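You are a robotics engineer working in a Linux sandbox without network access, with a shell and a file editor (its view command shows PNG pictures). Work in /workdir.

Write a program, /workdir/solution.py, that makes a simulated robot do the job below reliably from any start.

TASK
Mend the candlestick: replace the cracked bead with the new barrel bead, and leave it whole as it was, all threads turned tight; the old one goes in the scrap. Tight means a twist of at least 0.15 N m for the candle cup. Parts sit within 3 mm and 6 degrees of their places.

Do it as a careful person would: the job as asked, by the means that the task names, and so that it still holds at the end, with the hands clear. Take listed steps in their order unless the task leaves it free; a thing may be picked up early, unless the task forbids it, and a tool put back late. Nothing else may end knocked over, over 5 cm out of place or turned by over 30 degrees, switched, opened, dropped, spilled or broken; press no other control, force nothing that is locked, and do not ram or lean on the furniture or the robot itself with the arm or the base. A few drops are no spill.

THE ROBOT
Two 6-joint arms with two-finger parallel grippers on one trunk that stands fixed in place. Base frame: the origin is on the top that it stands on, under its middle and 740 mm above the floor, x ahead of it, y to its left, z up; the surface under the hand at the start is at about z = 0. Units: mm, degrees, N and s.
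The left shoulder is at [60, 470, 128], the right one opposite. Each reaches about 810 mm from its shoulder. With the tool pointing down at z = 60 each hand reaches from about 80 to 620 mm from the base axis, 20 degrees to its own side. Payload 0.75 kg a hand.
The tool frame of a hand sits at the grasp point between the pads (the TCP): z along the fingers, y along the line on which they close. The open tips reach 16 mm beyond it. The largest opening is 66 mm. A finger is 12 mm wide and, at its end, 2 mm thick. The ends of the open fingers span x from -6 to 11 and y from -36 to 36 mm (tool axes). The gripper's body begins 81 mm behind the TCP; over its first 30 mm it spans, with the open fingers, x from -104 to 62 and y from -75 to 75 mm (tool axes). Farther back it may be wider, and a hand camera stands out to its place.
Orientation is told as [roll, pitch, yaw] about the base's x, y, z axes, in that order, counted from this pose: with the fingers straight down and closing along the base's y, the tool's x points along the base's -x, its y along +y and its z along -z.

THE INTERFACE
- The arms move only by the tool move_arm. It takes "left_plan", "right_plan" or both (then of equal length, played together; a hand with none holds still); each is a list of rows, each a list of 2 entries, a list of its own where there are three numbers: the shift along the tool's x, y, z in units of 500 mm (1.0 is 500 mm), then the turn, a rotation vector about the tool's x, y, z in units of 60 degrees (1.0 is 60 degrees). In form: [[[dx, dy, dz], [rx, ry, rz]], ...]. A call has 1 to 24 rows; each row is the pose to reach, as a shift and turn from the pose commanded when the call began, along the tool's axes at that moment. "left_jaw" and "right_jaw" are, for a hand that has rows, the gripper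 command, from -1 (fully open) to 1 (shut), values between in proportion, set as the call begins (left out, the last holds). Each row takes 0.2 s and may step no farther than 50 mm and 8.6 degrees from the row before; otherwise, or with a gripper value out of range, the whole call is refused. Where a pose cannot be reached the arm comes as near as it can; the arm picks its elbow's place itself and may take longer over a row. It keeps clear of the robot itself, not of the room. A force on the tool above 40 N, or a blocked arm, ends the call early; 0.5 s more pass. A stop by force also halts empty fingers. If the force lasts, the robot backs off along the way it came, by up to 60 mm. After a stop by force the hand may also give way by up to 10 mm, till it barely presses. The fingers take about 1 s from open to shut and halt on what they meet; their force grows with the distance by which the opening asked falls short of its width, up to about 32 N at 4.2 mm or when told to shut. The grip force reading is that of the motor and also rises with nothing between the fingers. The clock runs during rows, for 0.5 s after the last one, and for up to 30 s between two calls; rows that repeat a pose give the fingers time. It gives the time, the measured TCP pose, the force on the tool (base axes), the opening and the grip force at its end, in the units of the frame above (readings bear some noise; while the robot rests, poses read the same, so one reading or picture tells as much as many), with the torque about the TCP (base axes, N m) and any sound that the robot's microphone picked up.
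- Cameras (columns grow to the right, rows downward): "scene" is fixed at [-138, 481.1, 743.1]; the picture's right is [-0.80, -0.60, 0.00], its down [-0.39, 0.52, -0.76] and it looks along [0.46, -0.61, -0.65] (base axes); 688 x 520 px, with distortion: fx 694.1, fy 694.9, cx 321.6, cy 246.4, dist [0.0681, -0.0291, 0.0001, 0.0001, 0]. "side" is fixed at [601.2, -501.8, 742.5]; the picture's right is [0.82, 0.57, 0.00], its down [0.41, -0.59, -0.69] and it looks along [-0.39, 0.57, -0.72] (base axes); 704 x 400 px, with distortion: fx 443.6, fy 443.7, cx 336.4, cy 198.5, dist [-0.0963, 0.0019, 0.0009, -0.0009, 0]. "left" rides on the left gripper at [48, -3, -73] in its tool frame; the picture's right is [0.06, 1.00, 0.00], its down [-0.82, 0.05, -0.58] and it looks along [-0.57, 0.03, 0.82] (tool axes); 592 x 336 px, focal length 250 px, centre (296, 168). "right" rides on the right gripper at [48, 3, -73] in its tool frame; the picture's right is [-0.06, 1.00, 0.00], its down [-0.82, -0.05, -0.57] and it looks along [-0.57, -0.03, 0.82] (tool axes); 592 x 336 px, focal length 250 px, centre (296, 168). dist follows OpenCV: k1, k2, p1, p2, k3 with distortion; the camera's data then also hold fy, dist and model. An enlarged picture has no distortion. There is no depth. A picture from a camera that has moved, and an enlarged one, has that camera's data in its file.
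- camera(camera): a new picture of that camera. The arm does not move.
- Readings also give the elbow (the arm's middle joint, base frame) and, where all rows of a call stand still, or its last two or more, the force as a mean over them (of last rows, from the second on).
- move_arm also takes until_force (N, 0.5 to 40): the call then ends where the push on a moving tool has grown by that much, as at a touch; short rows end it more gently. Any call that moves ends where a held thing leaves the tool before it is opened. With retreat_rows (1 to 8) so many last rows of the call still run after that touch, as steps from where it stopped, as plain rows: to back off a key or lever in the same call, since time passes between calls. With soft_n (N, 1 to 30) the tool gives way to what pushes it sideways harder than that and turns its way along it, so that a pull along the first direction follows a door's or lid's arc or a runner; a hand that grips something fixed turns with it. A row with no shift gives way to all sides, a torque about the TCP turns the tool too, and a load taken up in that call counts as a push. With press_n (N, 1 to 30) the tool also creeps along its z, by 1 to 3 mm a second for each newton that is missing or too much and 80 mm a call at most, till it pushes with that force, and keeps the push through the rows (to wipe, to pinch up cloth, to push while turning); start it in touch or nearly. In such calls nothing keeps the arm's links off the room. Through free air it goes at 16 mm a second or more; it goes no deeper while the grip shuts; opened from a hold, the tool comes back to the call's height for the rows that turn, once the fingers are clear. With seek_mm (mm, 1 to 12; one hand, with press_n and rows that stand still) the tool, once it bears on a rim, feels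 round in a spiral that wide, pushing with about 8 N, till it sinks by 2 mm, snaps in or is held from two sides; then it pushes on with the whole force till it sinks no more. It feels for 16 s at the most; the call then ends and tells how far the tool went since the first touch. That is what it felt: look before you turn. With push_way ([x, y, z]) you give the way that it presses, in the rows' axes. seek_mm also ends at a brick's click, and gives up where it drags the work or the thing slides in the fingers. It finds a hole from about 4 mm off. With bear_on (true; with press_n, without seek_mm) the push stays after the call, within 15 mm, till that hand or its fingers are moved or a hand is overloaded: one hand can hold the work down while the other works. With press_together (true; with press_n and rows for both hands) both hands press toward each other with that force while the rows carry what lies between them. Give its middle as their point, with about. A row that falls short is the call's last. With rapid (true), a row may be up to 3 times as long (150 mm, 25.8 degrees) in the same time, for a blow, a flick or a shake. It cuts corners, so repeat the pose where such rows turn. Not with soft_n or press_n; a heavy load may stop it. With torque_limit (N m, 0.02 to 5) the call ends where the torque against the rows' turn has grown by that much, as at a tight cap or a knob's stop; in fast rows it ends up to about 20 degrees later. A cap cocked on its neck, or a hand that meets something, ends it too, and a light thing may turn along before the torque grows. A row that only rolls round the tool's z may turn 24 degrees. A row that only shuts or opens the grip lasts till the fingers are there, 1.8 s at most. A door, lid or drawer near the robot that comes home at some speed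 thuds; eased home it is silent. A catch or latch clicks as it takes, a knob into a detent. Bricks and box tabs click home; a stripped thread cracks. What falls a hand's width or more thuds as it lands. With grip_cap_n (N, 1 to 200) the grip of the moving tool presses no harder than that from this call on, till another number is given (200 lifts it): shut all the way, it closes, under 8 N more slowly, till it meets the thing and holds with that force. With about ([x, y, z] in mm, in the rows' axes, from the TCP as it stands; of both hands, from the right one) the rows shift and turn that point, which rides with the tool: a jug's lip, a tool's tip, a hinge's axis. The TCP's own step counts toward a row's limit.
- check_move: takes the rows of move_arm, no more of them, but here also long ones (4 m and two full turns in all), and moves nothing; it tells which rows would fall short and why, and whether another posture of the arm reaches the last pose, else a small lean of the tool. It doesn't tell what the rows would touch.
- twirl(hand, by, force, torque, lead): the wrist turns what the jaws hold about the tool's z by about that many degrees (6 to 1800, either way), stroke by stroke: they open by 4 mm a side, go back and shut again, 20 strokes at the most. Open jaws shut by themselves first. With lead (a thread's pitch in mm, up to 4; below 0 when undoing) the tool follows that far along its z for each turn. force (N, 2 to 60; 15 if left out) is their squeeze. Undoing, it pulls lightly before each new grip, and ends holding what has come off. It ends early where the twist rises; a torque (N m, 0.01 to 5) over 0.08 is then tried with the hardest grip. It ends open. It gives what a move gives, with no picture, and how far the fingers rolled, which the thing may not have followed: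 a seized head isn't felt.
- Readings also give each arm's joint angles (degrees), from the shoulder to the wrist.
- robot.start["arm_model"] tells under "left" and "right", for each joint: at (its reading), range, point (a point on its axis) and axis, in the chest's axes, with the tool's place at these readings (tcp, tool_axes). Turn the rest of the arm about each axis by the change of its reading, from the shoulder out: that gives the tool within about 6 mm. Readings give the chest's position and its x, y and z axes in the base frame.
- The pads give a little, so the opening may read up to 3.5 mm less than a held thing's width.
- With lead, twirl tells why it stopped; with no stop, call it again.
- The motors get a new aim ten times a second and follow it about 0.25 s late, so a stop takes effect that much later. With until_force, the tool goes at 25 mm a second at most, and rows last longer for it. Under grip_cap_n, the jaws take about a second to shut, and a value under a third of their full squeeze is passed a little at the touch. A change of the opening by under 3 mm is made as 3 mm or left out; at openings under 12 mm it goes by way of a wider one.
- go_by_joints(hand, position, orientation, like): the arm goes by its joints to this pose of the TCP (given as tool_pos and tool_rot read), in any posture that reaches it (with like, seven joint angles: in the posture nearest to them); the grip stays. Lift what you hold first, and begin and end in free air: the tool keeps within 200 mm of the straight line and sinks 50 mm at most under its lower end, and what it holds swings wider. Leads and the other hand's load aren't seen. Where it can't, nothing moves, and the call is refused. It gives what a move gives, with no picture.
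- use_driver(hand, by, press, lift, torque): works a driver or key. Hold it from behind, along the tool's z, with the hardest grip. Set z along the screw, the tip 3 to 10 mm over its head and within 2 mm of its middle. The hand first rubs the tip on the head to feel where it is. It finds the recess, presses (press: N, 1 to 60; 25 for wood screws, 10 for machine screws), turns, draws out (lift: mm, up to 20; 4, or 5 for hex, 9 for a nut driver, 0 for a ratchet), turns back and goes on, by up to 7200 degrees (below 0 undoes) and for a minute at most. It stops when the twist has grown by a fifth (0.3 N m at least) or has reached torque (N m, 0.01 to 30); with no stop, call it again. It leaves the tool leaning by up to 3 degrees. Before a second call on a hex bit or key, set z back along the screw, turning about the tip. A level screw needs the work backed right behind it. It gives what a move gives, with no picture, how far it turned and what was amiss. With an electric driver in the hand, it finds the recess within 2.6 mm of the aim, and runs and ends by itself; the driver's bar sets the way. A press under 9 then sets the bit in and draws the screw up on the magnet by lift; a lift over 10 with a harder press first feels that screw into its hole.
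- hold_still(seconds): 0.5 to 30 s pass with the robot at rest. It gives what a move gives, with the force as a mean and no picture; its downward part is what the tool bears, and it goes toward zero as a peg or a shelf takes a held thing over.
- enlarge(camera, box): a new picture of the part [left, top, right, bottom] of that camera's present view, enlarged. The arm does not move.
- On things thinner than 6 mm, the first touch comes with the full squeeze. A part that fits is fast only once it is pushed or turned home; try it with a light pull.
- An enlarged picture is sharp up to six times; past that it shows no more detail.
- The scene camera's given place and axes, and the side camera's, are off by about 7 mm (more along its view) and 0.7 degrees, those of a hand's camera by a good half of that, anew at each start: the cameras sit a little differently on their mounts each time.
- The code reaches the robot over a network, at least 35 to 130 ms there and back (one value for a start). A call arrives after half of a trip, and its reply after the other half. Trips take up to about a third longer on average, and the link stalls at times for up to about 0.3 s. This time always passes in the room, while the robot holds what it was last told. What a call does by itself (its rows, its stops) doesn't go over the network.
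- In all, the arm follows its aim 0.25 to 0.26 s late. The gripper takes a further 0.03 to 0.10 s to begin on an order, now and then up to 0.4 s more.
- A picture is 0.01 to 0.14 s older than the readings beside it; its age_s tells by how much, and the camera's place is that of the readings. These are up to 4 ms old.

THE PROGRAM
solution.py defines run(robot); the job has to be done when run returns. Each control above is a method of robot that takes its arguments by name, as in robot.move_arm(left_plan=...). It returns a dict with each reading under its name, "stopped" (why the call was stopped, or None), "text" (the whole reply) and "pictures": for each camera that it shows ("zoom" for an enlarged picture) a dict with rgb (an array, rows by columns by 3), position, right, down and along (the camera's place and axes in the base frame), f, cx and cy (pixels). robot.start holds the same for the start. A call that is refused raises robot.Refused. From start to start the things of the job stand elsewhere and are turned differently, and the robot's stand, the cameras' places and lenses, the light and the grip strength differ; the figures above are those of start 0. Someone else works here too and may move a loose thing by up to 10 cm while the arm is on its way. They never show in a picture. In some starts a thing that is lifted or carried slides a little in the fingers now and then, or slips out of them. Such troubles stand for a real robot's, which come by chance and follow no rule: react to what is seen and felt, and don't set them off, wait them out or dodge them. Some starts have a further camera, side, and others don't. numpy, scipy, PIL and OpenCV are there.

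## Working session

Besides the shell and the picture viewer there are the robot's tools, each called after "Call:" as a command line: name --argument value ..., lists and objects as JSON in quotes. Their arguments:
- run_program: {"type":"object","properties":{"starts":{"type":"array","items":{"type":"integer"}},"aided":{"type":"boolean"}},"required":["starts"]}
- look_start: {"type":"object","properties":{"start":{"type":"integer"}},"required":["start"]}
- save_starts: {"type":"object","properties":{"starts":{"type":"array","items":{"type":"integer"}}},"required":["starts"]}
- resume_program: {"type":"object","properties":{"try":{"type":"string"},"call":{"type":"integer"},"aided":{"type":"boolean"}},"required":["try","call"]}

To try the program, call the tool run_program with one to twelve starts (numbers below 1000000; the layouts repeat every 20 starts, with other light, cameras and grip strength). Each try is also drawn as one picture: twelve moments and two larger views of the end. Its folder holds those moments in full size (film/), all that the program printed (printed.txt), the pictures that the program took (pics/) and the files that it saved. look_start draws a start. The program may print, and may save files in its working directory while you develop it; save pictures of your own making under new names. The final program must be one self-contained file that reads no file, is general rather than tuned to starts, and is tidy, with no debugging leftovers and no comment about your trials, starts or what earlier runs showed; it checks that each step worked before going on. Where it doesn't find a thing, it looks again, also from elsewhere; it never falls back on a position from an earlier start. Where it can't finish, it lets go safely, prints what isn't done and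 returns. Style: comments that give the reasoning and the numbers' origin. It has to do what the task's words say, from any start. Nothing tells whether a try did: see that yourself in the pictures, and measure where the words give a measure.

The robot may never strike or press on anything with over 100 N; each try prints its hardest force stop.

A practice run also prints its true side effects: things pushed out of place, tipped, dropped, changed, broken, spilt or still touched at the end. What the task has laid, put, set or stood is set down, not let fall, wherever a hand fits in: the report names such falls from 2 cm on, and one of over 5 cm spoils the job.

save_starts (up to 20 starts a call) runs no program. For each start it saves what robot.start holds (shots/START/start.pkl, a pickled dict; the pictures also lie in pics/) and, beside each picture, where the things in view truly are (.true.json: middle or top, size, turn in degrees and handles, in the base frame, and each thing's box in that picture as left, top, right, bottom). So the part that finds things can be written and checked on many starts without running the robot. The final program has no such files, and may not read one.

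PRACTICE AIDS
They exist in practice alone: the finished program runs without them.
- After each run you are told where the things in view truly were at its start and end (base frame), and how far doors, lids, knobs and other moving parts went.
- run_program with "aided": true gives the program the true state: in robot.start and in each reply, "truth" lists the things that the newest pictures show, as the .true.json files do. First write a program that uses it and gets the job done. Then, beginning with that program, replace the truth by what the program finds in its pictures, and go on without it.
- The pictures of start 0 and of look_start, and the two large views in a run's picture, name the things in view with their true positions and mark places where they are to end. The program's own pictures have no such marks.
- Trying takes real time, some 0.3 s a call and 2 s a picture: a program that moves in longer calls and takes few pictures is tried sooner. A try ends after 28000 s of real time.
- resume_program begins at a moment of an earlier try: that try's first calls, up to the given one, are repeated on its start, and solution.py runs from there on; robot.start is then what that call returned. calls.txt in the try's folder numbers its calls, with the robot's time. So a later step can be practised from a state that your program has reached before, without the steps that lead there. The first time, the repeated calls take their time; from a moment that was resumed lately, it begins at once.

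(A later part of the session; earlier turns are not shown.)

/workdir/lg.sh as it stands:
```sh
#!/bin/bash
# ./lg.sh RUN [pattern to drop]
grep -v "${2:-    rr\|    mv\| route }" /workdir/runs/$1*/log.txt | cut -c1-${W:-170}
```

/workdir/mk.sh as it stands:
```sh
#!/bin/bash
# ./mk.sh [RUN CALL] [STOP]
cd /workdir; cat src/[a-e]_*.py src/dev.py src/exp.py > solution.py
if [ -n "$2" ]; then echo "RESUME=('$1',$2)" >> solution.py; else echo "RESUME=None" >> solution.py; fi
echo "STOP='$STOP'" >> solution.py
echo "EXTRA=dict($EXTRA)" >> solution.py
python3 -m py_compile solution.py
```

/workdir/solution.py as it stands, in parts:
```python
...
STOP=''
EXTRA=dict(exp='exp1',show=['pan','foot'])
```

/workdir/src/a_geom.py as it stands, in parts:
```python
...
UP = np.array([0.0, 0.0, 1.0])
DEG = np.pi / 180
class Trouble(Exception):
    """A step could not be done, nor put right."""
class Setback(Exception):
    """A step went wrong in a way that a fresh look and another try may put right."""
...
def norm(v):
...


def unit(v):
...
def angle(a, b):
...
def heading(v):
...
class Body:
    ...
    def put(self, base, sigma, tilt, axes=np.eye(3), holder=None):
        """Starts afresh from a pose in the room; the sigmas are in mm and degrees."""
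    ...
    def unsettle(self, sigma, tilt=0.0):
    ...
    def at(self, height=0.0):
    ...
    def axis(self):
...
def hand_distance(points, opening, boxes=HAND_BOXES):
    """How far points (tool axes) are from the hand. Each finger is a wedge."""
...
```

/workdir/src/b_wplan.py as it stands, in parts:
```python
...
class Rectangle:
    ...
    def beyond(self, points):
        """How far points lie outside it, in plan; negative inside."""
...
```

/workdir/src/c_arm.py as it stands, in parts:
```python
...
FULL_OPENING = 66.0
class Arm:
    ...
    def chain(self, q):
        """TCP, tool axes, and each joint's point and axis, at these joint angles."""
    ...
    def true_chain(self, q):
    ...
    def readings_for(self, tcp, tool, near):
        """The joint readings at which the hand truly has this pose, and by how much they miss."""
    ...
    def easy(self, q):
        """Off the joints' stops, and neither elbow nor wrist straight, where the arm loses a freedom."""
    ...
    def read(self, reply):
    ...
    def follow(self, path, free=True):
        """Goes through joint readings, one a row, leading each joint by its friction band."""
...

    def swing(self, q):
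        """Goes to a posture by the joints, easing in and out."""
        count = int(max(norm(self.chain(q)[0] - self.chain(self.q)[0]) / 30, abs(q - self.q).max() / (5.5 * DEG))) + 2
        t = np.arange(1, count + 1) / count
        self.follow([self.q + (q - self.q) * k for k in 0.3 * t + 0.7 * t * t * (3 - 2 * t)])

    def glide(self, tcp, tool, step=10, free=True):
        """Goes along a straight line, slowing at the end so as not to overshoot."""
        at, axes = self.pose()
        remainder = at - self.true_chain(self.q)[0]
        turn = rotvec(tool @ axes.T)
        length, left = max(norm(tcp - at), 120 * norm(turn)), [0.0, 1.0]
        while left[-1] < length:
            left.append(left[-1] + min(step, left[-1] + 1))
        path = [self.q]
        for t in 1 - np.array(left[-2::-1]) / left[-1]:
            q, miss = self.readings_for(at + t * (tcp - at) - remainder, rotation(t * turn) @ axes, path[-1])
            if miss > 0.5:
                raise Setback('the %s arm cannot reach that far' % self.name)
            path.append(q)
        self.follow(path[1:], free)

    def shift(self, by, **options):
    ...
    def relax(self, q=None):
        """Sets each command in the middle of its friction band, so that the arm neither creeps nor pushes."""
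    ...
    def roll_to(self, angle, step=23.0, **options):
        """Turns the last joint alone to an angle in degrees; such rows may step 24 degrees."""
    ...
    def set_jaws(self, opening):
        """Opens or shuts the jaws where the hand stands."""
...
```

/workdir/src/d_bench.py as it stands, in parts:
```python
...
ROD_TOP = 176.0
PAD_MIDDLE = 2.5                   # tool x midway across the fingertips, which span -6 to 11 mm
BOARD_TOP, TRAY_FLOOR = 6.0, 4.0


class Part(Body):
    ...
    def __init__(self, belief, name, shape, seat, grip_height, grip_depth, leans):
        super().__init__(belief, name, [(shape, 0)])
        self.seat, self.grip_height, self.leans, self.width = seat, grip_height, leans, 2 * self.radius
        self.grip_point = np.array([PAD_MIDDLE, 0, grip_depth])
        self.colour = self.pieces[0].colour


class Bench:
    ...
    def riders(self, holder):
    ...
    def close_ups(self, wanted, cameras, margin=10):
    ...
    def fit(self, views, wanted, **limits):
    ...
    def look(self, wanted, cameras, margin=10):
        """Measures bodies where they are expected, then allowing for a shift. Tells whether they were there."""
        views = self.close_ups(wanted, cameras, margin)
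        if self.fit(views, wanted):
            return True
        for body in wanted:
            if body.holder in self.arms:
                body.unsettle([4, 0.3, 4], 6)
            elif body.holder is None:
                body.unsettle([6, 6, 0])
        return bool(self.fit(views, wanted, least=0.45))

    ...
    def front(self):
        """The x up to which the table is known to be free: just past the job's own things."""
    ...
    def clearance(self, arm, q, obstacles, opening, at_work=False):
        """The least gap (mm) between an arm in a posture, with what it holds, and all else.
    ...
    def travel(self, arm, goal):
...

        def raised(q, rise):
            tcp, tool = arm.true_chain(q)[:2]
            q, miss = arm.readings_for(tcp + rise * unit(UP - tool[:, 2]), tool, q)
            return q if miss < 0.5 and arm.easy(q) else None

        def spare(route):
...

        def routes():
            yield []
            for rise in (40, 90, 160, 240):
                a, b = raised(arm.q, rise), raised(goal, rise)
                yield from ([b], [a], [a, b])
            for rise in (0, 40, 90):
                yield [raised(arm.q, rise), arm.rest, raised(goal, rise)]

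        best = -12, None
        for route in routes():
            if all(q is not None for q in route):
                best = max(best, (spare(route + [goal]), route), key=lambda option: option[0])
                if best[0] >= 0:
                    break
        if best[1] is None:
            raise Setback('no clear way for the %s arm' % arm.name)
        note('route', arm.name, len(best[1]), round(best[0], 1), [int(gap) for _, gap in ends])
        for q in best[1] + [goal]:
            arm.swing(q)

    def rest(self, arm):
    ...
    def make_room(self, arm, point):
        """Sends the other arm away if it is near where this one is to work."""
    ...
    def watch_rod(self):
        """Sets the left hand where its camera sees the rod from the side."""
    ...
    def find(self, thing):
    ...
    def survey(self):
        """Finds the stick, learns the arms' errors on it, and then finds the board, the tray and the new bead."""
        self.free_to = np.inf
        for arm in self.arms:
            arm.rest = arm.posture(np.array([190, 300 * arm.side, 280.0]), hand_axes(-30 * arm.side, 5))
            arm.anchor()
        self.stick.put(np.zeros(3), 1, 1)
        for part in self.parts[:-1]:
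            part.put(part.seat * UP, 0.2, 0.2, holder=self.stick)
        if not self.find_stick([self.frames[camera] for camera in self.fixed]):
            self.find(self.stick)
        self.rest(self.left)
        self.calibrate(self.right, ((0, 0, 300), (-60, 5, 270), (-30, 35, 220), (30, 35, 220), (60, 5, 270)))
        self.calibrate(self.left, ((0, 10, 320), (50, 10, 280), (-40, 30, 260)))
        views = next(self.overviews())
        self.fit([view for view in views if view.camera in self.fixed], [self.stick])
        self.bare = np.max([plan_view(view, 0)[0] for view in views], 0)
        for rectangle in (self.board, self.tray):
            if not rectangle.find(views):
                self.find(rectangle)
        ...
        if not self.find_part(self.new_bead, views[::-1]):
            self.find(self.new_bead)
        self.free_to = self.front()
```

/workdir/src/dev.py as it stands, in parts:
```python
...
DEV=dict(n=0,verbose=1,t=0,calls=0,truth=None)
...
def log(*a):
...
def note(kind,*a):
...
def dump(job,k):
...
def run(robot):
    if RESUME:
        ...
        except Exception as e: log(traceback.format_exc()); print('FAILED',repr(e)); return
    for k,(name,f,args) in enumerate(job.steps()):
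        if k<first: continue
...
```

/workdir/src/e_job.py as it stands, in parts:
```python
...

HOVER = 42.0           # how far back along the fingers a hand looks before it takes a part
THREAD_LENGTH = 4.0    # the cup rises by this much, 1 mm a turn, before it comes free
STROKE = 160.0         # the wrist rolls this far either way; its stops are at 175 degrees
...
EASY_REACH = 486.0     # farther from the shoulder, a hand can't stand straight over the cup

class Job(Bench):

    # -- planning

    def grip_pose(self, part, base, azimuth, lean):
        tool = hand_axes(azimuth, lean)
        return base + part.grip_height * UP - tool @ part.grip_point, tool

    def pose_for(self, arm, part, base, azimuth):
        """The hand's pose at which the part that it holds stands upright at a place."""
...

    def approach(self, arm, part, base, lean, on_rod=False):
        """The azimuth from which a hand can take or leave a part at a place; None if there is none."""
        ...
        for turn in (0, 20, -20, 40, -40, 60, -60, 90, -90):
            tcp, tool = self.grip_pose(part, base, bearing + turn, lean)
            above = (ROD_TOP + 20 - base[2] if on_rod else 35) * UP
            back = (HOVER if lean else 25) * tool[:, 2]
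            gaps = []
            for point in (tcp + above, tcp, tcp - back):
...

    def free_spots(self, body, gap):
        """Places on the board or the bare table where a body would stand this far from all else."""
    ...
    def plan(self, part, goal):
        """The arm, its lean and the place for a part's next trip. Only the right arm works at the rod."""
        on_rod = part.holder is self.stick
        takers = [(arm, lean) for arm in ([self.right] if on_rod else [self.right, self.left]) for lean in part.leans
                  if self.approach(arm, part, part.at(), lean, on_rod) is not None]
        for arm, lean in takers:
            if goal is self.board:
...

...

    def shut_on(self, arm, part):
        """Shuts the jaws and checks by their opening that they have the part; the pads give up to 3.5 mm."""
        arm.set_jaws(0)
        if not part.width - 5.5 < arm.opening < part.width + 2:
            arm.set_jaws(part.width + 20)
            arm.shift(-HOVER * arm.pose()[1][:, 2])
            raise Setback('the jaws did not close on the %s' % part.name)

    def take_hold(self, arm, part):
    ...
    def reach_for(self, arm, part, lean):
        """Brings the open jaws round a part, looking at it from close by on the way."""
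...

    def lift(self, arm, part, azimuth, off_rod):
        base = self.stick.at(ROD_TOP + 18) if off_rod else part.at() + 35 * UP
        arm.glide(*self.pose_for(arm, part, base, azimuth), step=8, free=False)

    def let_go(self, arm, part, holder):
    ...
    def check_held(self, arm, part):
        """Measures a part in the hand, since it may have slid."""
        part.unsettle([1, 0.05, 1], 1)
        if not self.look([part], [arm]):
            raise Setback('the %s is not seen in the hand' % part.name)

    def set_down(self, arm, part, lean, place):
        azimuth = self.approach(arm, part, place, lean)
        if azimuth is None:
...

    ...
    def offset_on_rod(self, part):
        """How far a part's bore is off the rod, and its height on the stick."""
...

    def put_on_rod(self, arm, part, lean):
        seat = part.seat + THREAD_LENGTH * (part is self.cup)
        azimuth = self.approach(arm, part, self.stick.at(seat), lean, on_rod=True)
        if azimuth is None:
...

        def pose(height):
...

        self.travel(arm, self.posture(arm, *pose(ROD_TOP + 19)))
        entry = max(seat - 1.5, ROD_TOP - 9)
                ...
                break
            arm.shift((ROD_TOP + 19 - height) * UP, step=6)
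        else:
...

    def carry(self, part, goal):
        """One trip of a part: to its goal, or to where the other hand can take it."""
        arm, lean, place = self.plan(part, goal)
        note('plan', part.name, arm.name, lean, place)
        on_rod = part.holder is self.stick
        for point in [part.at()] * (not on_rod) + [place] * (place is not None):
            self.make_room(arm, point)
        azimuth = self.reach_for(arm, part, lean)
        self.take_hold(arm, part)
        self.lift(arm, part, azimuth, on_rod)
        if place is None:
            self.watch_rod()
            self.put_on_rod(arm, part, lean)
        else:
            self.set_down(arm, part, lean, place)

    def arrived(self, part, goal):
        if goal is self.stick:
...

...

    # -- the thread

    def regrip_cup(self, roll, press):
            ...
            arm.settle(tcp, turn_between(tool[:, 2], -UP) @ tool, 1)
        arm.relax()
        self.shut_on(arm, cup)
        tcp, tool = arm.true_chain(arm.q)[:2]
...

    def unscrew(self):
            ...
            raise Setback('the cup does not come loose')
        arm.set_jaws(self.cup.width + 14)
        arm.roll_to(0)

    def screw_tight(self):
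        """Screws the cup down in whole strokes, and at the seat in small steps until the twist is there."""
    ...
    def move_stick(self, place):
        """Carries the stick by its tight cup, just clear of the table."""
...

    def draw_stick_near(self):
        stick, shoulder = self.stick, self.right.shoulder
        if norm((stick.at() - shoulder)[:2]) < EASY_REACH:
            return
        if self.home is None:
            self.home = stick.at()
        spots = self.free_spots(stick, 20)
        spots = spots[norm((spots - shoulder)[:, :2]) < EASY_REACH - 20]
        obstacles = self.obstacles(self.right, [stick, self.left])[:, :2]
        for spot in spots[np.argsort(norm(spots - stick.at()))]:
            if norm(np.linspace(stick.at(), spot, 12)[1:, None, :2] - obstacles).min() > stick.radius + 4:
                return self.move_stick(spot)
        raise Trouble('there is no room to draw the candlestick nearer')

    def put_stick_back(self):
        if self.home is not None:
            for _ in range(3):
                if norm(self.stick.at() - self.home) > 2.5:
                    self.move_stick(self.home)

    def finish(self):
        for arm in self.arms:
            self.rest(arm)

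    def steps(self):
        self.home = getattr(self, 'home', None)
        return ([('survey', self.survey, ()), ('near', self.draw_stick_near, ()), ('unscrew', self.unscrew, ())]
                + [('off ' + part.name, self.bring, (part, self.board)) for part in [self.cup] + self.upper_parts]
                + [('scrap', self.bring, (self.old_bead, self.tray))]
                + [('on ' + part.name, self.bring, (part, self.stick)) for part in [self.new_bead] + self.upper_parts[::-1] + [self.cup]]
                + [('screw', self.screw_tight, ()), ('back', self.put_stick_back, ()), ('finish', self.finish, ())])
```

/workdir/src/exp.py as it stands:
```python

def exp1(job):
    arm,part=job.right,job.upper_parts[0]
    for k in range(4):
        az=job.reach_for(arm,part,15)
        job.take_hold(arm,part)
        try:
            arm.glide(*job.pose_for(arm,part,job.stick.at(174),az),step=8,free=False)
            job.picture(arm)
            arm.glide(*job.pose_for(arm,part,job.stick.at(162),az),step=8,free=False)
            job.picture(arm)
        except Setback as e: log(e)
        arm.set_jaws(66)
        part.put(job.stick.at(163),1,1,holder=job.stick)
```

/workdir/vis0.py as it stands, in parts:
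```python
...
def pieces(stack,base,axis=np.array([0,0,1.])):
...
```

```bash
cd /workdir && python3 - <<'E'
s=open('src/e_job.py').read()

s=s.replace('''class Job(Bench):

    # -- planning
''','''class Job(Bench):

    def __init__(self, robot):
        super().__init__(robot)
        self.surveyed, self.screwed_on, self.home = False, True, None

    # -- planning
''')

s=s.replace('''            tcp, tool = self.grip_pose(part, base, bearing + turn, lean)
            above''','''            tcp, tool = (self.pose_for(arm, part, base, bearing + turn) if part.holder is arm
                         else self.grip_pose(part, base, bearing + turn, lean))
            if on_rod and hand_distance((self.stick.at(ROD_TOP) - tcp) @ tool, part.width) < 7:
                continue
            above''')
s=s.replace("back = (HOVER if lean else 25) * tool[:, 2]\n            gaps","back = part.hover * tool[:, 2]\n            gaps")
s=s.replace("(HOVER if lean else 25) * tool[:, 2]","part.hover * tool[:, 2]")

s=s.replace('''        takers = [(arm, lean) for arm in ([self.right] if on_rod else [self.right, self.left]) for lean in part.leans
                  if self.approach(arm, part, part.at(), lean, on_rod) is not None]
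''','''        if part.holder in self.arms:
            takers = [(part.holder, None)]
        else:
            takers = [(arm, lean) for arm in ([self.right] if on_rod else [self.right, self.left]) for lean in part.leans
                      if self.approach(arm, part, part.at(), lean, on_rod) is not None]
''')

s=s.replace('''    def lift(self, arm, part, azimuth, off_rod):
        base = self.stick.at(ROD_TOP + 18) if off_rod else part.at() + 35 * UP
        arm.glide(*self.pose_for(arm, part, base, azimuth), step=8, free=False)
''','''    def lift(self, arm, part):
        """Raises a part straight up until it is seen to be clear of the rod, or of the table."""
        on_rod = self.offset_on_rod(part)[0] < 10
        base = self.stick.at(ROD_TOP + 20) if on_rod else part.at() * [1, 1, 0] + 38 * UP
        azimuth = heading(np.cross(arm.pose()[1][:, 1], UP))
        for _ in range(3):
            arm.glide(*self.pose_for(arm, part, base, azimuth), step=8, free=False)
            self.check_held(arm, part)
            if part.at()[2] > base[2] - 7:
                return
        raise Setback('the %s does not come up' % part.name)
''')

s=s.replace('''        if not self.look([part], [arm]):
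            raise Setback('the %s is not seen in the hand' % part.name)''','''        if not (self.holds(arm, part) and self.look([part], [arm])):
            raise Setback('the %s is not seen in the hand' % part.name)
        note('held', part.name, self.belief.x[part.slots[3:]] - part.grip_point, angle(part.axis(), -arm.pose()[1][:, 2]))''')
s=s.replace('''    def shut_on(self, arm, part):
        """Shuts the jaws and checks by their opening that they have the part; the pads give up to 3.5 mm."""
        arm.set_jaws(0)
        if not part.width - 5.5 < arm.opening < part.width + 2:
            arm.set_jaws(part.width + 20)
            arm.shift(-HOVER * arm.pose()[1][:, 2])
            raise''','''    def holds(self, arm, part):
        """The opening tells whether shut jaws have a part; the pads give up to 3.5 mm."""
        return arm.jaw == 1 and part.width - 7 < arm.opening < part.width + 2

    def shut_on(self, arm, part):
        arm.set_jaws(0)
        if not self.holds(arm, part):
            raise''')
s=s.replace("def set_down(self, arm, part, lean, place):\n        azimuth = self.approach(arm, part, place, lean)","def set_down(self, arm, part, place):\n        azimuth = self.approach(arm, part, place, None)")
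s=s.replace("def put_on_rod(self, arm, part, lean):","def put_on_rod(self, arm, part):").replace("self.stick.at(seat), lean, on_rod=True)","self.stick.at(seat), None, on_rod=True)")
s=s.replace("pose(ROD_TOP + 19)","pose(ROD_TOP + 20)").replace("(ROD_TOP + 19 - height)","(ROD_TOP + 20 - height)")

a=s.index("    def carry(self, part, goal):"); b=s.index("    # -- the thread")
s=s[:a]+'''    def carry(self, part, goal):
        """One trip of a part: to its goal, or to where the other hand can take it."""
        arm, lean, place = self.plan(part, goal)
        note('plan', part.name, arm.name, lean, place)
        for point in [part.at()] * (part.holder is None) + [place] * (place is not None):
            self.make_room(arm, point)
        if part.holder is not arm:
            self.reach_for(arm, part, lean)
            self.take_hold(arm, part)
            self.lift(arm, part)
        if place is None:
            self.watch_rod()
            self.put_on_rod(arm, part)
        else:
            self.set_down(arm, part, place)

'''+s[b:]

s=s.replace('''        arm.set_jaws(self.cup.width + 14)
        arm.roll_to(0)

    def screw_tight''','''        self.screwed_on = False
        arm.set_jaws(self.cup.width + 14)
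        arm.roll_to(0)

    def screw_tight''')
s=s.replace('''        arm.relax()
        arm.set_jaws(self.cup.width + 16)''','''        self.screwed_on = True
        arm.relax()
        arm.set_jaws(self.cup.width + 16)''')

a=s.index("    def draw_stick_near(self):")
s=s[:a]+'''    def draw_stick_near(self):
        stick, shoulder = self.stick, self.right.shoulder
        if self.home is None:
            self.home = stick.at()
        spots = self.free_spots(stick, 20)
        spots = spots[norm((spots - shoulder)[:, :2]) < EASY_REACH - 20]
        obstacles = self.obstacles(self.right, [stick, self.left])[:, :2]
        for spot in spots[np.argsort(norm(spots - stick.at()))]:
            if norm(np.linspace(stick.at(), spot, 12)[1:, None, :2] - obstacles).min() > stick.radius + 4:
                return self.move_stick(spot)
        raise Trouble('there is no room to draw the candlestick nearer')

    # -- setbacks

    def back_off(self, arm):
        """Gets a hand out from among things: straight up if it has a part, else open and back along its fingers."""
        for part in self.riders(arm):
            if self.holds(arm, part):
                return self.lift(arm, part)
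            part.known, part.holder = False, None
        arm.set_jaws(min(FULL_OPENING, max(arm.opening, 52)) if arm.jaw == 1 else (1 - arm.jaw) * FULL_OPENING / 2)
        if self.clearance(arm, arm.q, self.obstacles(arm), arm.opening) < 15:
            arm.shift(-25 * arm.pose()[1][:, 2])

    def take_stock(self):
        """Gets the hands clear and finds out afresh where everything is."""
        for arm in self.arms:
            self.back_off(arm)
        for arm in self.arms:
            if not self.riders(arm):
                self.rest(arm)
        cameras = self.fixed + [arm for arm in self.arms if not self.riders(arm)]
        if not self.look([self.stick], cameras):
            self.find(self.stick)
        for part in self.parts:
            if part.holder is None and part.known:
                part.known = self.look([part], cameras)
        for part in self.parts:
            if not part.known:
                self.find_lost(part)

    def find_lost(self, part):
        """A part that slips over the rod mostly slides back to its seat; else it is sought on the table."""
        if all(other.seat < part.seat for other in self.riders(self.stick)):
            self.watch_rod()
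            seat = part.seat + THREAD_LENGTH * (part is self.cup)
            part.put(self.stick.at(seat), [1, 1, 1.2], 1, holder=self.stick)
            if self.fit(self.close_ups([self.stick], self.fixed + [self.left]), [self.stick, part], least=0.45):
                return
            part.known, part.holder = False, None
        self.find(part)

    # -- the order of work

    def scrapped(self):
        return self.old_bead.holder is None and self.tray.beyond(self.old_bead.at(15)) < -10

    def next_step(self):
        """What is to be done next follows from how things stand, so the job can go on after any setback."""
        if not self.surveyed:
            return 'look over the table', self.survey
        if self.old_bead.holder is self.stick:
            if self.screwed_on and norm((self.stick.at() - self.right.shoulder)[:2]) > EASY_REACH:
                return 'draw the candlestick nearer', self.draw_stick_near
            if self.screwed_on:
                return 'unscrew the candle cup', self.unscrew
            for part in [self.cup] + self.upper_parts:
                if part.holder is not None:
                    return 'take off the ' + part.name, lambda: self.carry(part, self.board)
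        if not self.scrapped():
            return 'put the cracked bead in the scrap', lambda: self.carry(self.old_bead, self.tray)
        for part in [self.new_bead] + self.upper_parts[::-1] + [self.cup]:
            if part.holder is not self.stick:
                return 'put on the ' + part.name, lambda: self.carry(part, self.stick)
        if not self.screwed_on:
            return 'screw the candle cup tight', self.screw_tight
        if self.home is not None and norm(self.stick.at() - self.home) > 5:
            return 'put the candlestick back', lambda: self.move_stick(self.home)
        return None, None
'''
open('src/e_job.py','w').write(s)

s=open('src/d_bench.py').read()
s=s.replace('''        self.colour = self.pieces[0].colour
''','''        self.colour = self.pieces[0].colour
        self.hover = HOVER if leans[0] else 25
''')
s=s.replace("BOARD_TOP, TRAY_FLOOR = 6.0, 4.0\n","BOARD_TOP, TRAY_FLOOR = 6.0, 4.0\nHOVER = 42.0                       # how far back along the fingers a hand looks before it takes a part\n")
s=s.replace("body.unsettle([4, 0.3, 4], 6)","body.unsettle([6, 0.3, 6], 8)")
s=s.replace('''            self.find(self.new_bead)
        self.free_to = self.front()''','''            self.find(self.new_bead)
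        self.free_to, self.surveyed = self.front(), True''')
s=s.replace('''        def routes():
            yield []
            for rise in (40, 90, 160, 240):
                a, b = raised(arm.q, rise), raised(goal, rise)
                yield from ([b], [a], [a, b])
''','''        def routes():
            yield []
            # The higher end first steps out level, towards the lower one.
            (high, top), (_, low) = sorted(zip((arm.q, goal), (tcp for tcp, _ in ends)), key=lambda end: -end[1][2])
            for share in (0.4, 0.7, 1):
                yield [moved(high, share * (low - top) * [1, 1, 0])]
            for rise in (40, 90, 160, 240):
                a, b = raised(arm.q, rise), raised(goal, rise)
                yield from ([b], [a], [a, b])
''')
s=s.replace('''        def raised(q, rise):
            tcp, tool = arm.true_chain(q)[:2]
            q, miss = arm.readings_for(tcp + rise * unit(UP - tool[:, 2]), tool, q)
            return q if miss < 0.5 and arm.easy(q) else None
''','''        def moved(q, by):
            tcp, tool = arm.true_chain(q)[:2]
            q, miss = arm.readings_for(tcp + by, tool, q)
            return q if miss < 0.5 and arm.easy(q) else None

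        def raised(q, rise):
            return moved(q, rise * unit(UP - arm.true_chain(q)[1][:, 2]))
''')
s=s.replace('''        for q in best[1] + [goal]:
            arm.swing(q)
''','''        arm.swing(best[1] + [goal])
''')
open('src/d_bench.py','w').write(s)

s=open('src/e_job.py').read()
s=s.replace("HOVER = 42.0           # how far back along the fingers a hand looks before it takes a part\n","")
open('src/e_job.py','w').write(s)

s=open('src/c_arm.py').read()
a=s.index("    def swing(self, q):"); b=s.index("    def glide(")
s=s[:a]+'''    def swing(self, postures):
        """Goes through postures by the joints, easing in and out of each so as not to cut corners."""
        path = []
        for a, b in zip([self.q] + postures, postures):
            count = int(max(norm(self.chain(b)[0] - self.chain(a)[0]) / 30, abs(b - a).max() / (5.5 * DEG))) + 2
            t = np.arange(1, count + 1) / count
            path += [a + (b - a) * k for k in 0.3 * t + 0.7 * t * t * (3 - 2 * t)]
        self.follow(path)

'''+s[b:]
open('src/c_arm.py','w').write(s)

s=open('src/dev.py').read()
a=s.index("    for k,(name,f,args)")
s=s[:a]+'''    shaken=False; setbacks=0
    while setbacks<EXTRA.get('setbacks',4):
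        name,f=('take stock',job.take_stock) if shaken and job.surveyed else job.next_step()
        if f is None: break
        log('=====',name); dump(job,shaken)
        if name==STOP: return
        try: f(); shaken=False
        except Setback as e:
            log('SETBACK',e); print('setback',int(DEV['t']),name,':',str(e)[:110]); shaken=True; setbacks+=1
        except Exception as e:
            log(traceback.format_exc()); print('FAILED at',name,repr(e)); return
    for arm in job.arms: job.rest(arm)
    print('done',DEV['t'],int(time.process_time()))
'''
s=s.replace("    shaken=False; setbacks=0","    shaken=first is True; setbacks=0")
open('src/dev.py','w').write(s)
E
echo > src/exp.py; ./mk.sh
```

```text
(no output)
```

Call:
run_program --starts '[7,4]' --aided true

```text
start 7: the program ran to its end; ended at 340 s after 270 calls; force stops 0; side effects: none; picture: runs/019_start7/film.png
truly, at the start (base frame, mm): green ball bead middle [355.0, -140.0, 46.0], turned -90.0 degrees; brass spacer middle [355.0, -140.0, 68.0], turned -90.0 degrees; barrel bead middle [204.0, 17.0, 15.0], turned -54.0 degrees; brass spacer middle [355.0, -140.0, 110.0], turned -90.0 degrees; orange ball bead middle [355.0, -140.0, 129.0], turned -90.0 degrees; purple cone bead middle [355.0, -140.0, 153.0], turned -90.0 degrees; drip pan middle [355.0, -140.0, 170.0], turned -90.0 degrees; candle cup middle [355.0, -140.0, 188.0], turned -90.0 degrees; cracked bead middle [355.0, -140.0, 89.0], turned -90.0 degrees; scrap top [415.0, 60.0, 4.0], turned -90.0 degrees; candlestick foot middle [355.0, -140.0, 88.0], turned -90.0 degrees; scrap tray middle [415.0, 60.0, 11.0], turned -90.0 degrees; bead board middle [350.0, -355.0, 3.0], turned -90.0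 degrees; leaflet middle [607.0, -151.0, 133.0], turned -90.0 degrees; square stone middle [303.0, 402.0, 13.0], turned -101.0 degrees; oval stone middle [243.0, 402.0, 14.0], turned -112.0 degrees
truly, at the end (base frame, mm): green ball bead middle [355.0, -140.0, 46.0], turned -90.0 degrees; brass spacer middle [355.0, -140.0, 68.0], turned -90.0 degrees; barrel bead middle [204.0, 17.0, 15.0], turned -54.0 degrees; brass spacer middle [213.0, -103.0, 6.0], turned -71.0 degrees; orange ball bead middle [336.0, -357.0, 20.0], turned -116.0 degrees; purple cone bead middle [336.0, -283.0, 16.0], turned -104.0 degrees; drip pan middle [420.0, -370.0, 13.0], turned -123.0 degrees; candle cup middle [407.0, -286.0, 26.0], turned 4.0 degrees; cracked bead middle [414.0, 61.0, 19.0], turned -122.0 degrees; scrap top [415.0, 60.0, 4.0], turned -90.0 degrees; candlestick foot middle [355.0, -140.0, 88.0], turned -90.0 degrees; bead board middle [352.0, -354.0, 3.0], turned -90.0 degrees; oval stone middle [243.0, 402.0, 14.0], turned -112.0 degrees; scrap tray middle [415.0, 60.0, 11.0], turned -90.0 degrees; leaflet middle [607.0, -151.0, 133.0], turned -90.0 degrees; square stone middle [243.0, 460.0, 13.0], turned -73.0 degrees
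setback 291 put on the new bead : the new bead is not where it was
FAILED at take stock Trouble('the new bead was not found')

start 4: the program ran to its end; ended at 554 s after 356 calls; force stops 0; side effects: none; picture: runs/019_start4/film.png
truly, at the start (base frame, mm): green ball bead middle [305.0, -140.0, 46.0], turned -90.0 degrees; brass spacer middle [305.0, -140.0, 68.0], turned -90.0 degrees; barrel bead middle [178.0, -3.0, 15.0], turned 33.0 degrees; brass spacer middle [305.0, -140.0, 110.0], turned -90.0 degrees; orange ball bead middle [305.0, -140.0, 129.0], turned -90.0 degrees; purple cone bead middle [305.0, -140.0, 153.0], turned -90.0 degrees; drip pan middle [305.0, -140.0, 170.0], turned -90.0 degrees; candle cup middle [305.0, -140.0, 188.0], turned -90.0 degrees; cracked bead middle [305.0, -140.0, 89.0], turned -90.0 degrees; scrap top [193.0, 103.0, 4.0], turned 1.0 degrees; candlestick foot middle [305.0, -140.0, 88.0], turned -90.0 degrees; round stone middle [253.0, 460.0, 14.0], turned -90.0 degrees; square stone middle [253.0, 402.0, 13.0], turned -101.0 degrees; jewel box lid middle [375.0, 460.0, 23.0], turned -90.0 degrees; square stone middle [193.0, 460.0, 13.0], turned -73.0 degrees; stone board middle [223.0, 460.0, 3.0], turned -90.0 degrees
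truly, at the end (base frame, mm): green ball bead middle [310.0, -143.0, 46.0], turned -112.0 degrees; brass spacer middle [310.0, -143.0, 68.0], turned -112.0 degrees; barrel bead middle [311.0, -143.0, 89.0], turned -12.0 degrees; brass spacer middle [311.0, -142.0, 110.0], turned -114.0 degrees; orange ball bead middle [310.0, -142.0, 129.0], turned -114.0 degrees; purple cone bead middle [311.0, -142.0, 153.0], turned -115.0 degrees; drip pan middle [311.0, -143.0, 170.0], turned -114.0 degrees; candle cup middle [310.0, -143.0, 188.0], turned -51.0 degrees; cracked bead middle [195.0, 107.0, 19.0], turned -47.0 degrees; scrap top [193.0, 103.0, 4.0], turned 1.0 degrees; oval stone middle [193.0, 402.0, 14.0], turned -112.0 degrees; square stone middle [253.0, 402.0, 13.0], turned -101.0 degrees; bead board middle [301.0, -354.0, 3.0], turned -90.0 degrees; square stone middle [193.0, 460.0, 13.0], turned -73.0 degrees; round stone middle [253.0, 460.0, 14.0], turned -90.0 degrees; stone board middle [223.0, 460.0, 3.0], turned -90.0 degrees
done 553.9 32
```

```bash
cd /workdir && W=190 ./lg.sh 019_start4 | sed -n '/===== take off the candle/,/===== screw/p' | cut -c1-175
```

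```text
[79 126] ===== take off the candle cup
[79 126] plan candle cup right 0 [ 372.0 -300.0    6.0]
[81 128]   fit [22] r ok 192/247 42/61 s8 stick [ 297.6 -143.7    0.0] 0.0 e[-7 -4  0] t0; e cup [ 297.8 -143.6  171.7] 0.3 e[-7 -4  0] t0
[85 134] reached candle cup [-1.1 -0.5  0.9]
[88 137]   fit [23] r ok 62/108 s1 e cup [ 297.5 -144.3  195.5] 1.0 e[-7 -3  1] t1
[88 137] held candle cup [-0.7  0.0 15.0] 0.85
[90 142]   fit [24] r ok 86/115 s1 e cup [ 372.6 -299.9   36.3] 0.6 e[-9 -4  0] t1
[90 142] held candle cup [-0.4 -0.0 14.8] 0.59
[92 146] down candle cup [ 1.4 -0.7  0.4]
[95 149]   fit [25] r ok 97/134 s8 e cup [ 373.5 -300.5    6.0] 0.0 e[-9 -3  0] t0
[95 149] ===== take off the drip pan
[95 149] plan drip pan right 15 [ 360.0 -384.0    6.0]
[97 152]   fit [26] r ok 233/314 105/132 s1 stick [ 297.5 -143.8    0.0] 0.0 e[-7 -4  0] t0; p pan [ 297.5 -143.9  163.0] 0.1 e[-7 -4  0] t0
[99 156] reached drip pan [0.3 0.2 0.8]
[102 160]   fit [27] r ok 153/160 s0 p pan [ 295.9 -144.1  195.4] 0.4 e[-8 -4  0] t0
[102 160] held drip pan [1.1 0.1 1.9] 15.10
[104 165]   fit [28] r ok 144/159 s0 p pan [ 360.2 -385.0   38.2] 0.4 e[-11  -2  -1] t0
[104 165] held drip pan [1.1 0.1 2.0] 15.08
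[106 168] down drip pan [ 0.3  0.8 -0.5]
[109 172]   fit [29] r ok 133/155 s2 p pan [ 360.5 -383.6    6.0] 0.0 e[-11  -3   0] t0
[109 172] ===== take off the purple bead
[109 172] plan purple bead right 15 [ 300.0 -300.0    6.0]
[111 176]   fit [30] r ok 216/311 45/69 s3 stick [ 297.2 -143.9   -0.0] 0.0 e[-8 -4  0] t0;  bead [ 297.3 -144.1  142.7] 0.0 e[-8 -4  0] t0
[115 183] reached purple bead [ 0.2 -0.0 -0.5]
[118 186]   fit [31] r ok 99/122 s1  bead [ 296.6 -144.0  198.9] 0.3 e[-8 -5  1] t0
[118 186] held purple bead [ 0.9  0.0 -0.8] 15.48
[120 190]   fit [32] r ok 75/121 s0  bead [ 302.3 -297.7   41.3] 0.3 e[-10  -4   0] t1
[120 190] held purple bead [ 1.0  0.1 -0.9] 15.71
[122 194] down purple bead [0.7 0.7 0.8]
[125 198]   fit [33] r ok 120/122 s11  bead [ 301.0 -299.8    6.0] 0.0 e[-10  -4   0] t0
[125 198] ===== take off the orange bead
[125 198] plan orange bead right 15 [156.0 -84.0   0.0]
[128 206]   fit [34] r ok 176/241 46/62 s5 stick [ 297.5 -143.8   -0.0] 0.0 e[-7 -4  0] t0;  bead [ 297.5 -143.5  116.1] 0.0 e[-7 -3  0] t0
[130 210] reached orange bead [ 0.0 -1.1 -1.2]
[133 215]   fit [35] r ok 101/124 s1  bead [ 296.3 -143.9  197.5] 0.3 e[-8 -4  1] t1
[133 215] held orange bead [-0.5  0.1 -2.5] 15.01
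[135 218]   fit [36] r ok 96/123 s0  bead [154.3 -82.5  29.6] 0.2 e[-8 -4  0] t0
[135 218] held orange bead [-0.7  0.1 -2.4] 15.02
[137 222] down orange bead [0.5 0.9 0.2]
[140 225]   fit [37] r BAD 10/126 s6  bead [162.1 -85.8  -0.0] 0.0 e[-2 -8 -1] t0
[140 225]   fit [38] r ok 90/125 s1  bead [156.9 -82.1  -0.0] 0.0 e[-7 -4 -1] t0
[140 225] ===== take off the spacer
[140 225] plan spacer right 15 [ 156.0 -156.0    0.0]
[142 230]   fit [39] r ok 143/193 43/43 s2 stick [ 297.6 -143.7   -0.0] 0.0 e[-7 -4  0] t0; pacer [ 297.8 -143.5  103.9] 0.0 e[-7 -3  0] t0
[144 234] reached spacer [ 0.7  0.1 -0.1]
[147 239]   fit [40] r ok 100/105 s1 pacer [ 296.7 -143.8  194.9] 1.3 e[-7 -4  0] t0
[147 239] held spacer [ 0.3 -0.0  1.0] 16.33
[149 243]   fit [41] r ok 91/106 s0 pacer [ 155.9 -154.4   32.7] 0.6 e[-7 -3  0] t1
[149 243] held spacer [ 0.4 -0.0  1.1] 16.88
[151 247] down spacer [-1.3  1.1 -0.9]
[154 250]   fit [42] r ok 115/115 s2 pacer [ 154.8 -154.7    0.0] 0.0 e[-7 -4  0] t0
[154 250] ===== put the cracked bead in the scrap
[154 250] plan cracked bead right 23 [188.0 104.0   4.0]
[156 255]   fit [43] r ok 94/140 26/45 s3 stick [ 297.6 -143.6   -0.0] 0.0 e[-7 -4  0] t0;  bead [ 297.6 -143.5   74.0] 0.0 e[-7 -3  0] t0
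[158 259] reached cracked bead [-0.0 -0.6 -0.6]
[161 264]   fit [44] r ok 87/122 s2  bead [ 298.2 -143.5  194.9] 0.2 e[-7 -2  0] t0
[161 264] held cracked bead [-0.8  0.2 -0.1] 23.05
[164 271]   fit [45] r ok 59/123 s2  bead [188.6 103.7  32.1] 1.0 e[-6 -2 -1] t0
[164 271] held cracked bead [-1.8  0.2  0.9] 23.74
[166 274] down cracked bead [ 0.4  1.1 -1.0]
[169 278]   fit [46] r ok 55/126 s7  bead [188.8 104.8   4.0] 0.0 e[-6 -2  0] t0
[169 278] ===== put on the new bead
[169 278] plan new bead right 23 None
[171 281]   fit [47] r ok 59/119 s16  bead [167.6  -8.1  -0.0] 0.0 e[-10  -5   0] t0
[173 282]   fit [48] r ok 62/125 s1  bead [167.5  -7.9  -0.0] 0.0 e[-10  -5   0] t0
[176 287] reached new bead [0.2 0.3 1.5]
[179 291]   fit [49] r ok 59/130 s1  bead [164.6  -6.0  37.4] 0.9 e[-10  -4   0] t0
[179 291] held new bead [ 0.4 -0.1  1.0] 23.88
[184 300]   fit [50, 51] lr ok 101/122 76/116 s7 stick [ 294.6 -143.6   -0.0] 0.0 e[-10  -4   0] t0;  bead [ 293.9 -146.8  197.6] 0.7 e[-10  -4   1] t0
[188 305] aimed new bead [  0.3  -0.7 180.6]
[191 307]   fit [52, 53] lr ok 128/164 77/119 s1 stick [ 294.5 -143.3   -0.0] 0.0 e[-10  -3   0] t0;  bead [ 293.7 -143.2  166.6] 0.3 e[-10  -3   1] t1
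[191 307] entered new bead True [ -0.8   0.1 166.6] 0.30
[193 313] seated new bead [ 0.7  0.6 -0.2]
[197 317]   fit [54, 55] lr ok 219/282 55/77 s3 stick [ 294.4 -143.4   -0.0] 0.0 e[-11  -3   0] t0;  bead [ 295.3 -143.2   74.2] 0.3 e[-11  -3   0] t0
[197 317] left new bead True [0.8 0.2 0.2]
[197 317] ===== put on the spacer
[197 317] plan spacer right 15 None
[200 325]   fit [56] r ok 117/117 s2 pacer [ 151.2 -156.0    0.0] 0.0 e[-11  -5   0] t0
[203 330] reached spacer [ 0.6 -0.3  1.0]
[206 333]   fit [57] r ok 94/107 s2 pacer [ 152.3 -157.8   36.8] 1.4 e[-10  -5   0] t0
[206 333] held spacer [ 2.4 -0.1  1.5] 16.86
[211 340]   fit [58, 59] lr ok 184/216 74/81 s5 stick [ 294.7 -143.2   -0.0] 0.0 e[-10  -3   0] t0; pacer [ 294.3 -142.9  195.7] 1.4 e[-11  -4   1] t1
[212 342] aimed spacer [ -0.6   0.1 180.9]
[215 344]   fit [60, 61] lr ok 225/289 76/82 s5 stick [ 294.7 -143.3   -0.0] 0.0 e[-10  -3   0] t0; pacer [ 294.3 -143.6  166.1] 1.4 e[-11  -3   1] t2
[215 344] entered spacer True [ -0.3  -0.3 166.1] 1.41
[217 349] seated spacer [0.1 0.6 0.5]
[221 353]   fit [62, 63] lr ok 265/344 49/58 s3 stick [ 294.5 -143.2   -0.0] 0.0 e[-10  -3   0] t0; pacer [ 295.2 -142.4  104.0] 0.2 e[-11  -3   0] t0
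[221 353] left spacer True [0.7 0.8 0.0]
[221 353] ===== put on the orange bead
[221 353] plan orange bead right 15 None
[224 361]   fit [64] r ok 89/126 s0  bead [153.2 -83.1   0.0] 0.0 e[-11  -5   0] t0
[227 366] reached orange bead [-0.9 -0.6 -0.4]
[230 369]   fit [65] r ok 96/124 s1  bead [150.4 -82.6  38.9] 0.2 e[-11  -6   1] t0
[230 369] held orange bead [-0.3  0.1 -1.4] 15.22
[235 377]   fit [66, 67] lr ok 189/229 80/101 s3 stick [ 294.7 -143.5   -0.0] 0.0 e[-10  -4   0] t0;  bead [ 298.2 -141.2  195.9] 0.5 e[-11  -4   1] t0
[236 380] aimed orange bead [  0.6  -0.3 180.5]
[239 382]   fit [68, 69] lr ok 244/305 82/100 s2 stick [ 294.6 -143.7   -0.0] 0.0 e[-10  -4   0] t0;  bead [ 294.5 -144.6  166.5] 1.0 e[-11  -4   1] t1
[239 382] entered orange bead True [ -0.1  -0.9 166.5] 0.97
[241 386] seated orange bead [-0.6  0.3  1.0]
[245 390]   fit [70, 71] lr ok 321/424 63/93 s2 stick [ 294.6 -143.6   -0.0] 0.0 e[-10  -4   0] t0;  bead [ 294.6 -142.9  116.6] 0.0 e[-10  -4   0] t0
[245 390] left orange bead True [0.0 0.8 0.6]
[245 390] ===== put on the purple bead
[245 390] plan purple bead right 15 None
[247 396]   fit [72] r ok 119/122 s7  bead [ 299.6 -299.6    6.0] 0.0 e[-11  -4   0] t0
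[250 400] reached purple bead [-0.2 -0.0 -0.3]
[253 404]   fit [73] r ok 84/123 s1  bead [ 299.5 -299.3   37.2] 0.7 e[-12  -4   0] t0
[253 404] held purple bead [1.9 0.0 0.5] 15.52
[256 407]   fit [74, 75] lr ok 242/297 79/93 s7 stick [ 294.5 -143.6   -0.0] 0.0 e[-10  -4   0] t0;  bead [ 294.8 -142.2  192.9] 0.8 e[-10  -4   1] t1
[257 409] aimed purple bead [  0.5   0.2 180.2]
[260 411]   fit [76, 77] lr ok 296/384 83/94 s2 stick [ 294.4 -143.6   -0.0] 0.0 e[-11  -4   0] t0;  bead [ 294.4 -143.1  167.4] 0.5 e[-11  -4   0] t1
[260 411] entered purple bead True [ -0.1   0.4 167.4] 0.50
[262 415] seated purple bead [0.3 0.4 0.7]
[266 418]   fit [78, 79] lr ok 388/513 63/90 s2 stick [ 294.3 -143.6   -0.0] 0.0 e[-11  -4   0] t0;  bead [ 294.8 -143.3  143.2] 0.4 e[-10  -4   0] t0
[266 418] left purple bead True [0.5 0.3 0.2]
[266 418] ===== put on the drip pan
[266 418] plan drip pan right 15 None
[268 424]   fit [80] r ok 134/154 s5 p pan [ 361.0 -383.0    6.0] 0.0 e[-11  -2   0] t0
[270 428] reached drip pan [0.3 0.6 1.0]
[273 432]   fit [81] r ok 141/158 s1 p pan [ 361.6 -381.9   35.9] 0.3 e[-10  -2   0] t0
[273 432] held drip pan [1.0 0.1 3.4] 15.28
[276 436]   fit [82, 83] lr ok 254/331 146/158 s9 stick [ 294.5 -143.8   -0.0] 0.0 e[-11  -4   0] t0; p pan [ 293.9 -143.6  192.8] 2.2 e[-11  -4   1] t2
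[278 439] aimed drip pan [  0.3  -0.2 180.6]
[281 441]   fit [84, 85] lr ok 282/365 141/162 s2 stick [ 294.4 -143.7   -0.0] 0.0 e[-11  -4   0] t0; p pan [ 294.8 -143.3  167.0] 0.1 e[-10  -3   0] t0
[281 441] entered drip pan True [  0.4   0.4 167.0] 0.06
[282 443] seated drip pan [0.6 0.5 0.4]
[286 446]   fit [86, 87] lr ok 413/529 137/177 s2 stick [ 294.4 -143.8   -0.0] 0.0 e[-11  -4   0] t0; p pan [ 295.1 -143.1  163.3] 0.3 e[-11  -4   0] t0
[286 446] left drip pan True [0.7 0.7 0.3]
[286 446] ===== put on the candle cup
[286 446] plan candle cup right 0 None
[288 453]   fit [88] r ok 110/142 s4 e cup [ 373.5 -299.5    6.0] 0.0 e[-10  -3   0] t0
[290 456] reached candle cup [0.1 0.4 0.6]
[293 459]   fit [89] r ok 83/113 s0 e cup [ 373.8 -300.1   38.1] 0.3 e[-9 -3  0] t0
[293 459] held candle cup [ 0.2 -0.0 15.7] 0.10
[296 464]   fit [90, 91] lr ok 272/327 61/95 s3 stick [ 294.4 -143.6   -0.0] 0.0 e[-11  -4   0] t0; e cup [ 293.3 -143.1  194.8] 0.7 e[-11  -4   1] t0
[298 468] aimed candle cup [  0.6   0.4 180.7]
[301 470]   fit [92, 93] lr ok 298/364 51/58 s2 stick [ 294.4 -143.6   -0.0] 0.0 e[-11  -4   0] t0; e cup [ 293.9 -144.4  172.4] 1.5 e[-11  -4   0] t0
[301 470] entered candle cup True [ -0.6  -0.8 172.4] 1.49
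[301 470] seated candle cup [-0.5 -0.8  0.4]
[304 472]   fit [94, 95] lr ok 365/459 58/78 s3 stick [ 294.5 -143.8   -0.0] 0.0 e[-10  -4   0] t0; e cup [ 294.4 -144.3  172.3] 0.9 e[-10  -4   0] t0
[304 472] left candle cup True [-0.1 -0.5  0.3]
[304 472] ===== screw the candle cup tight
```

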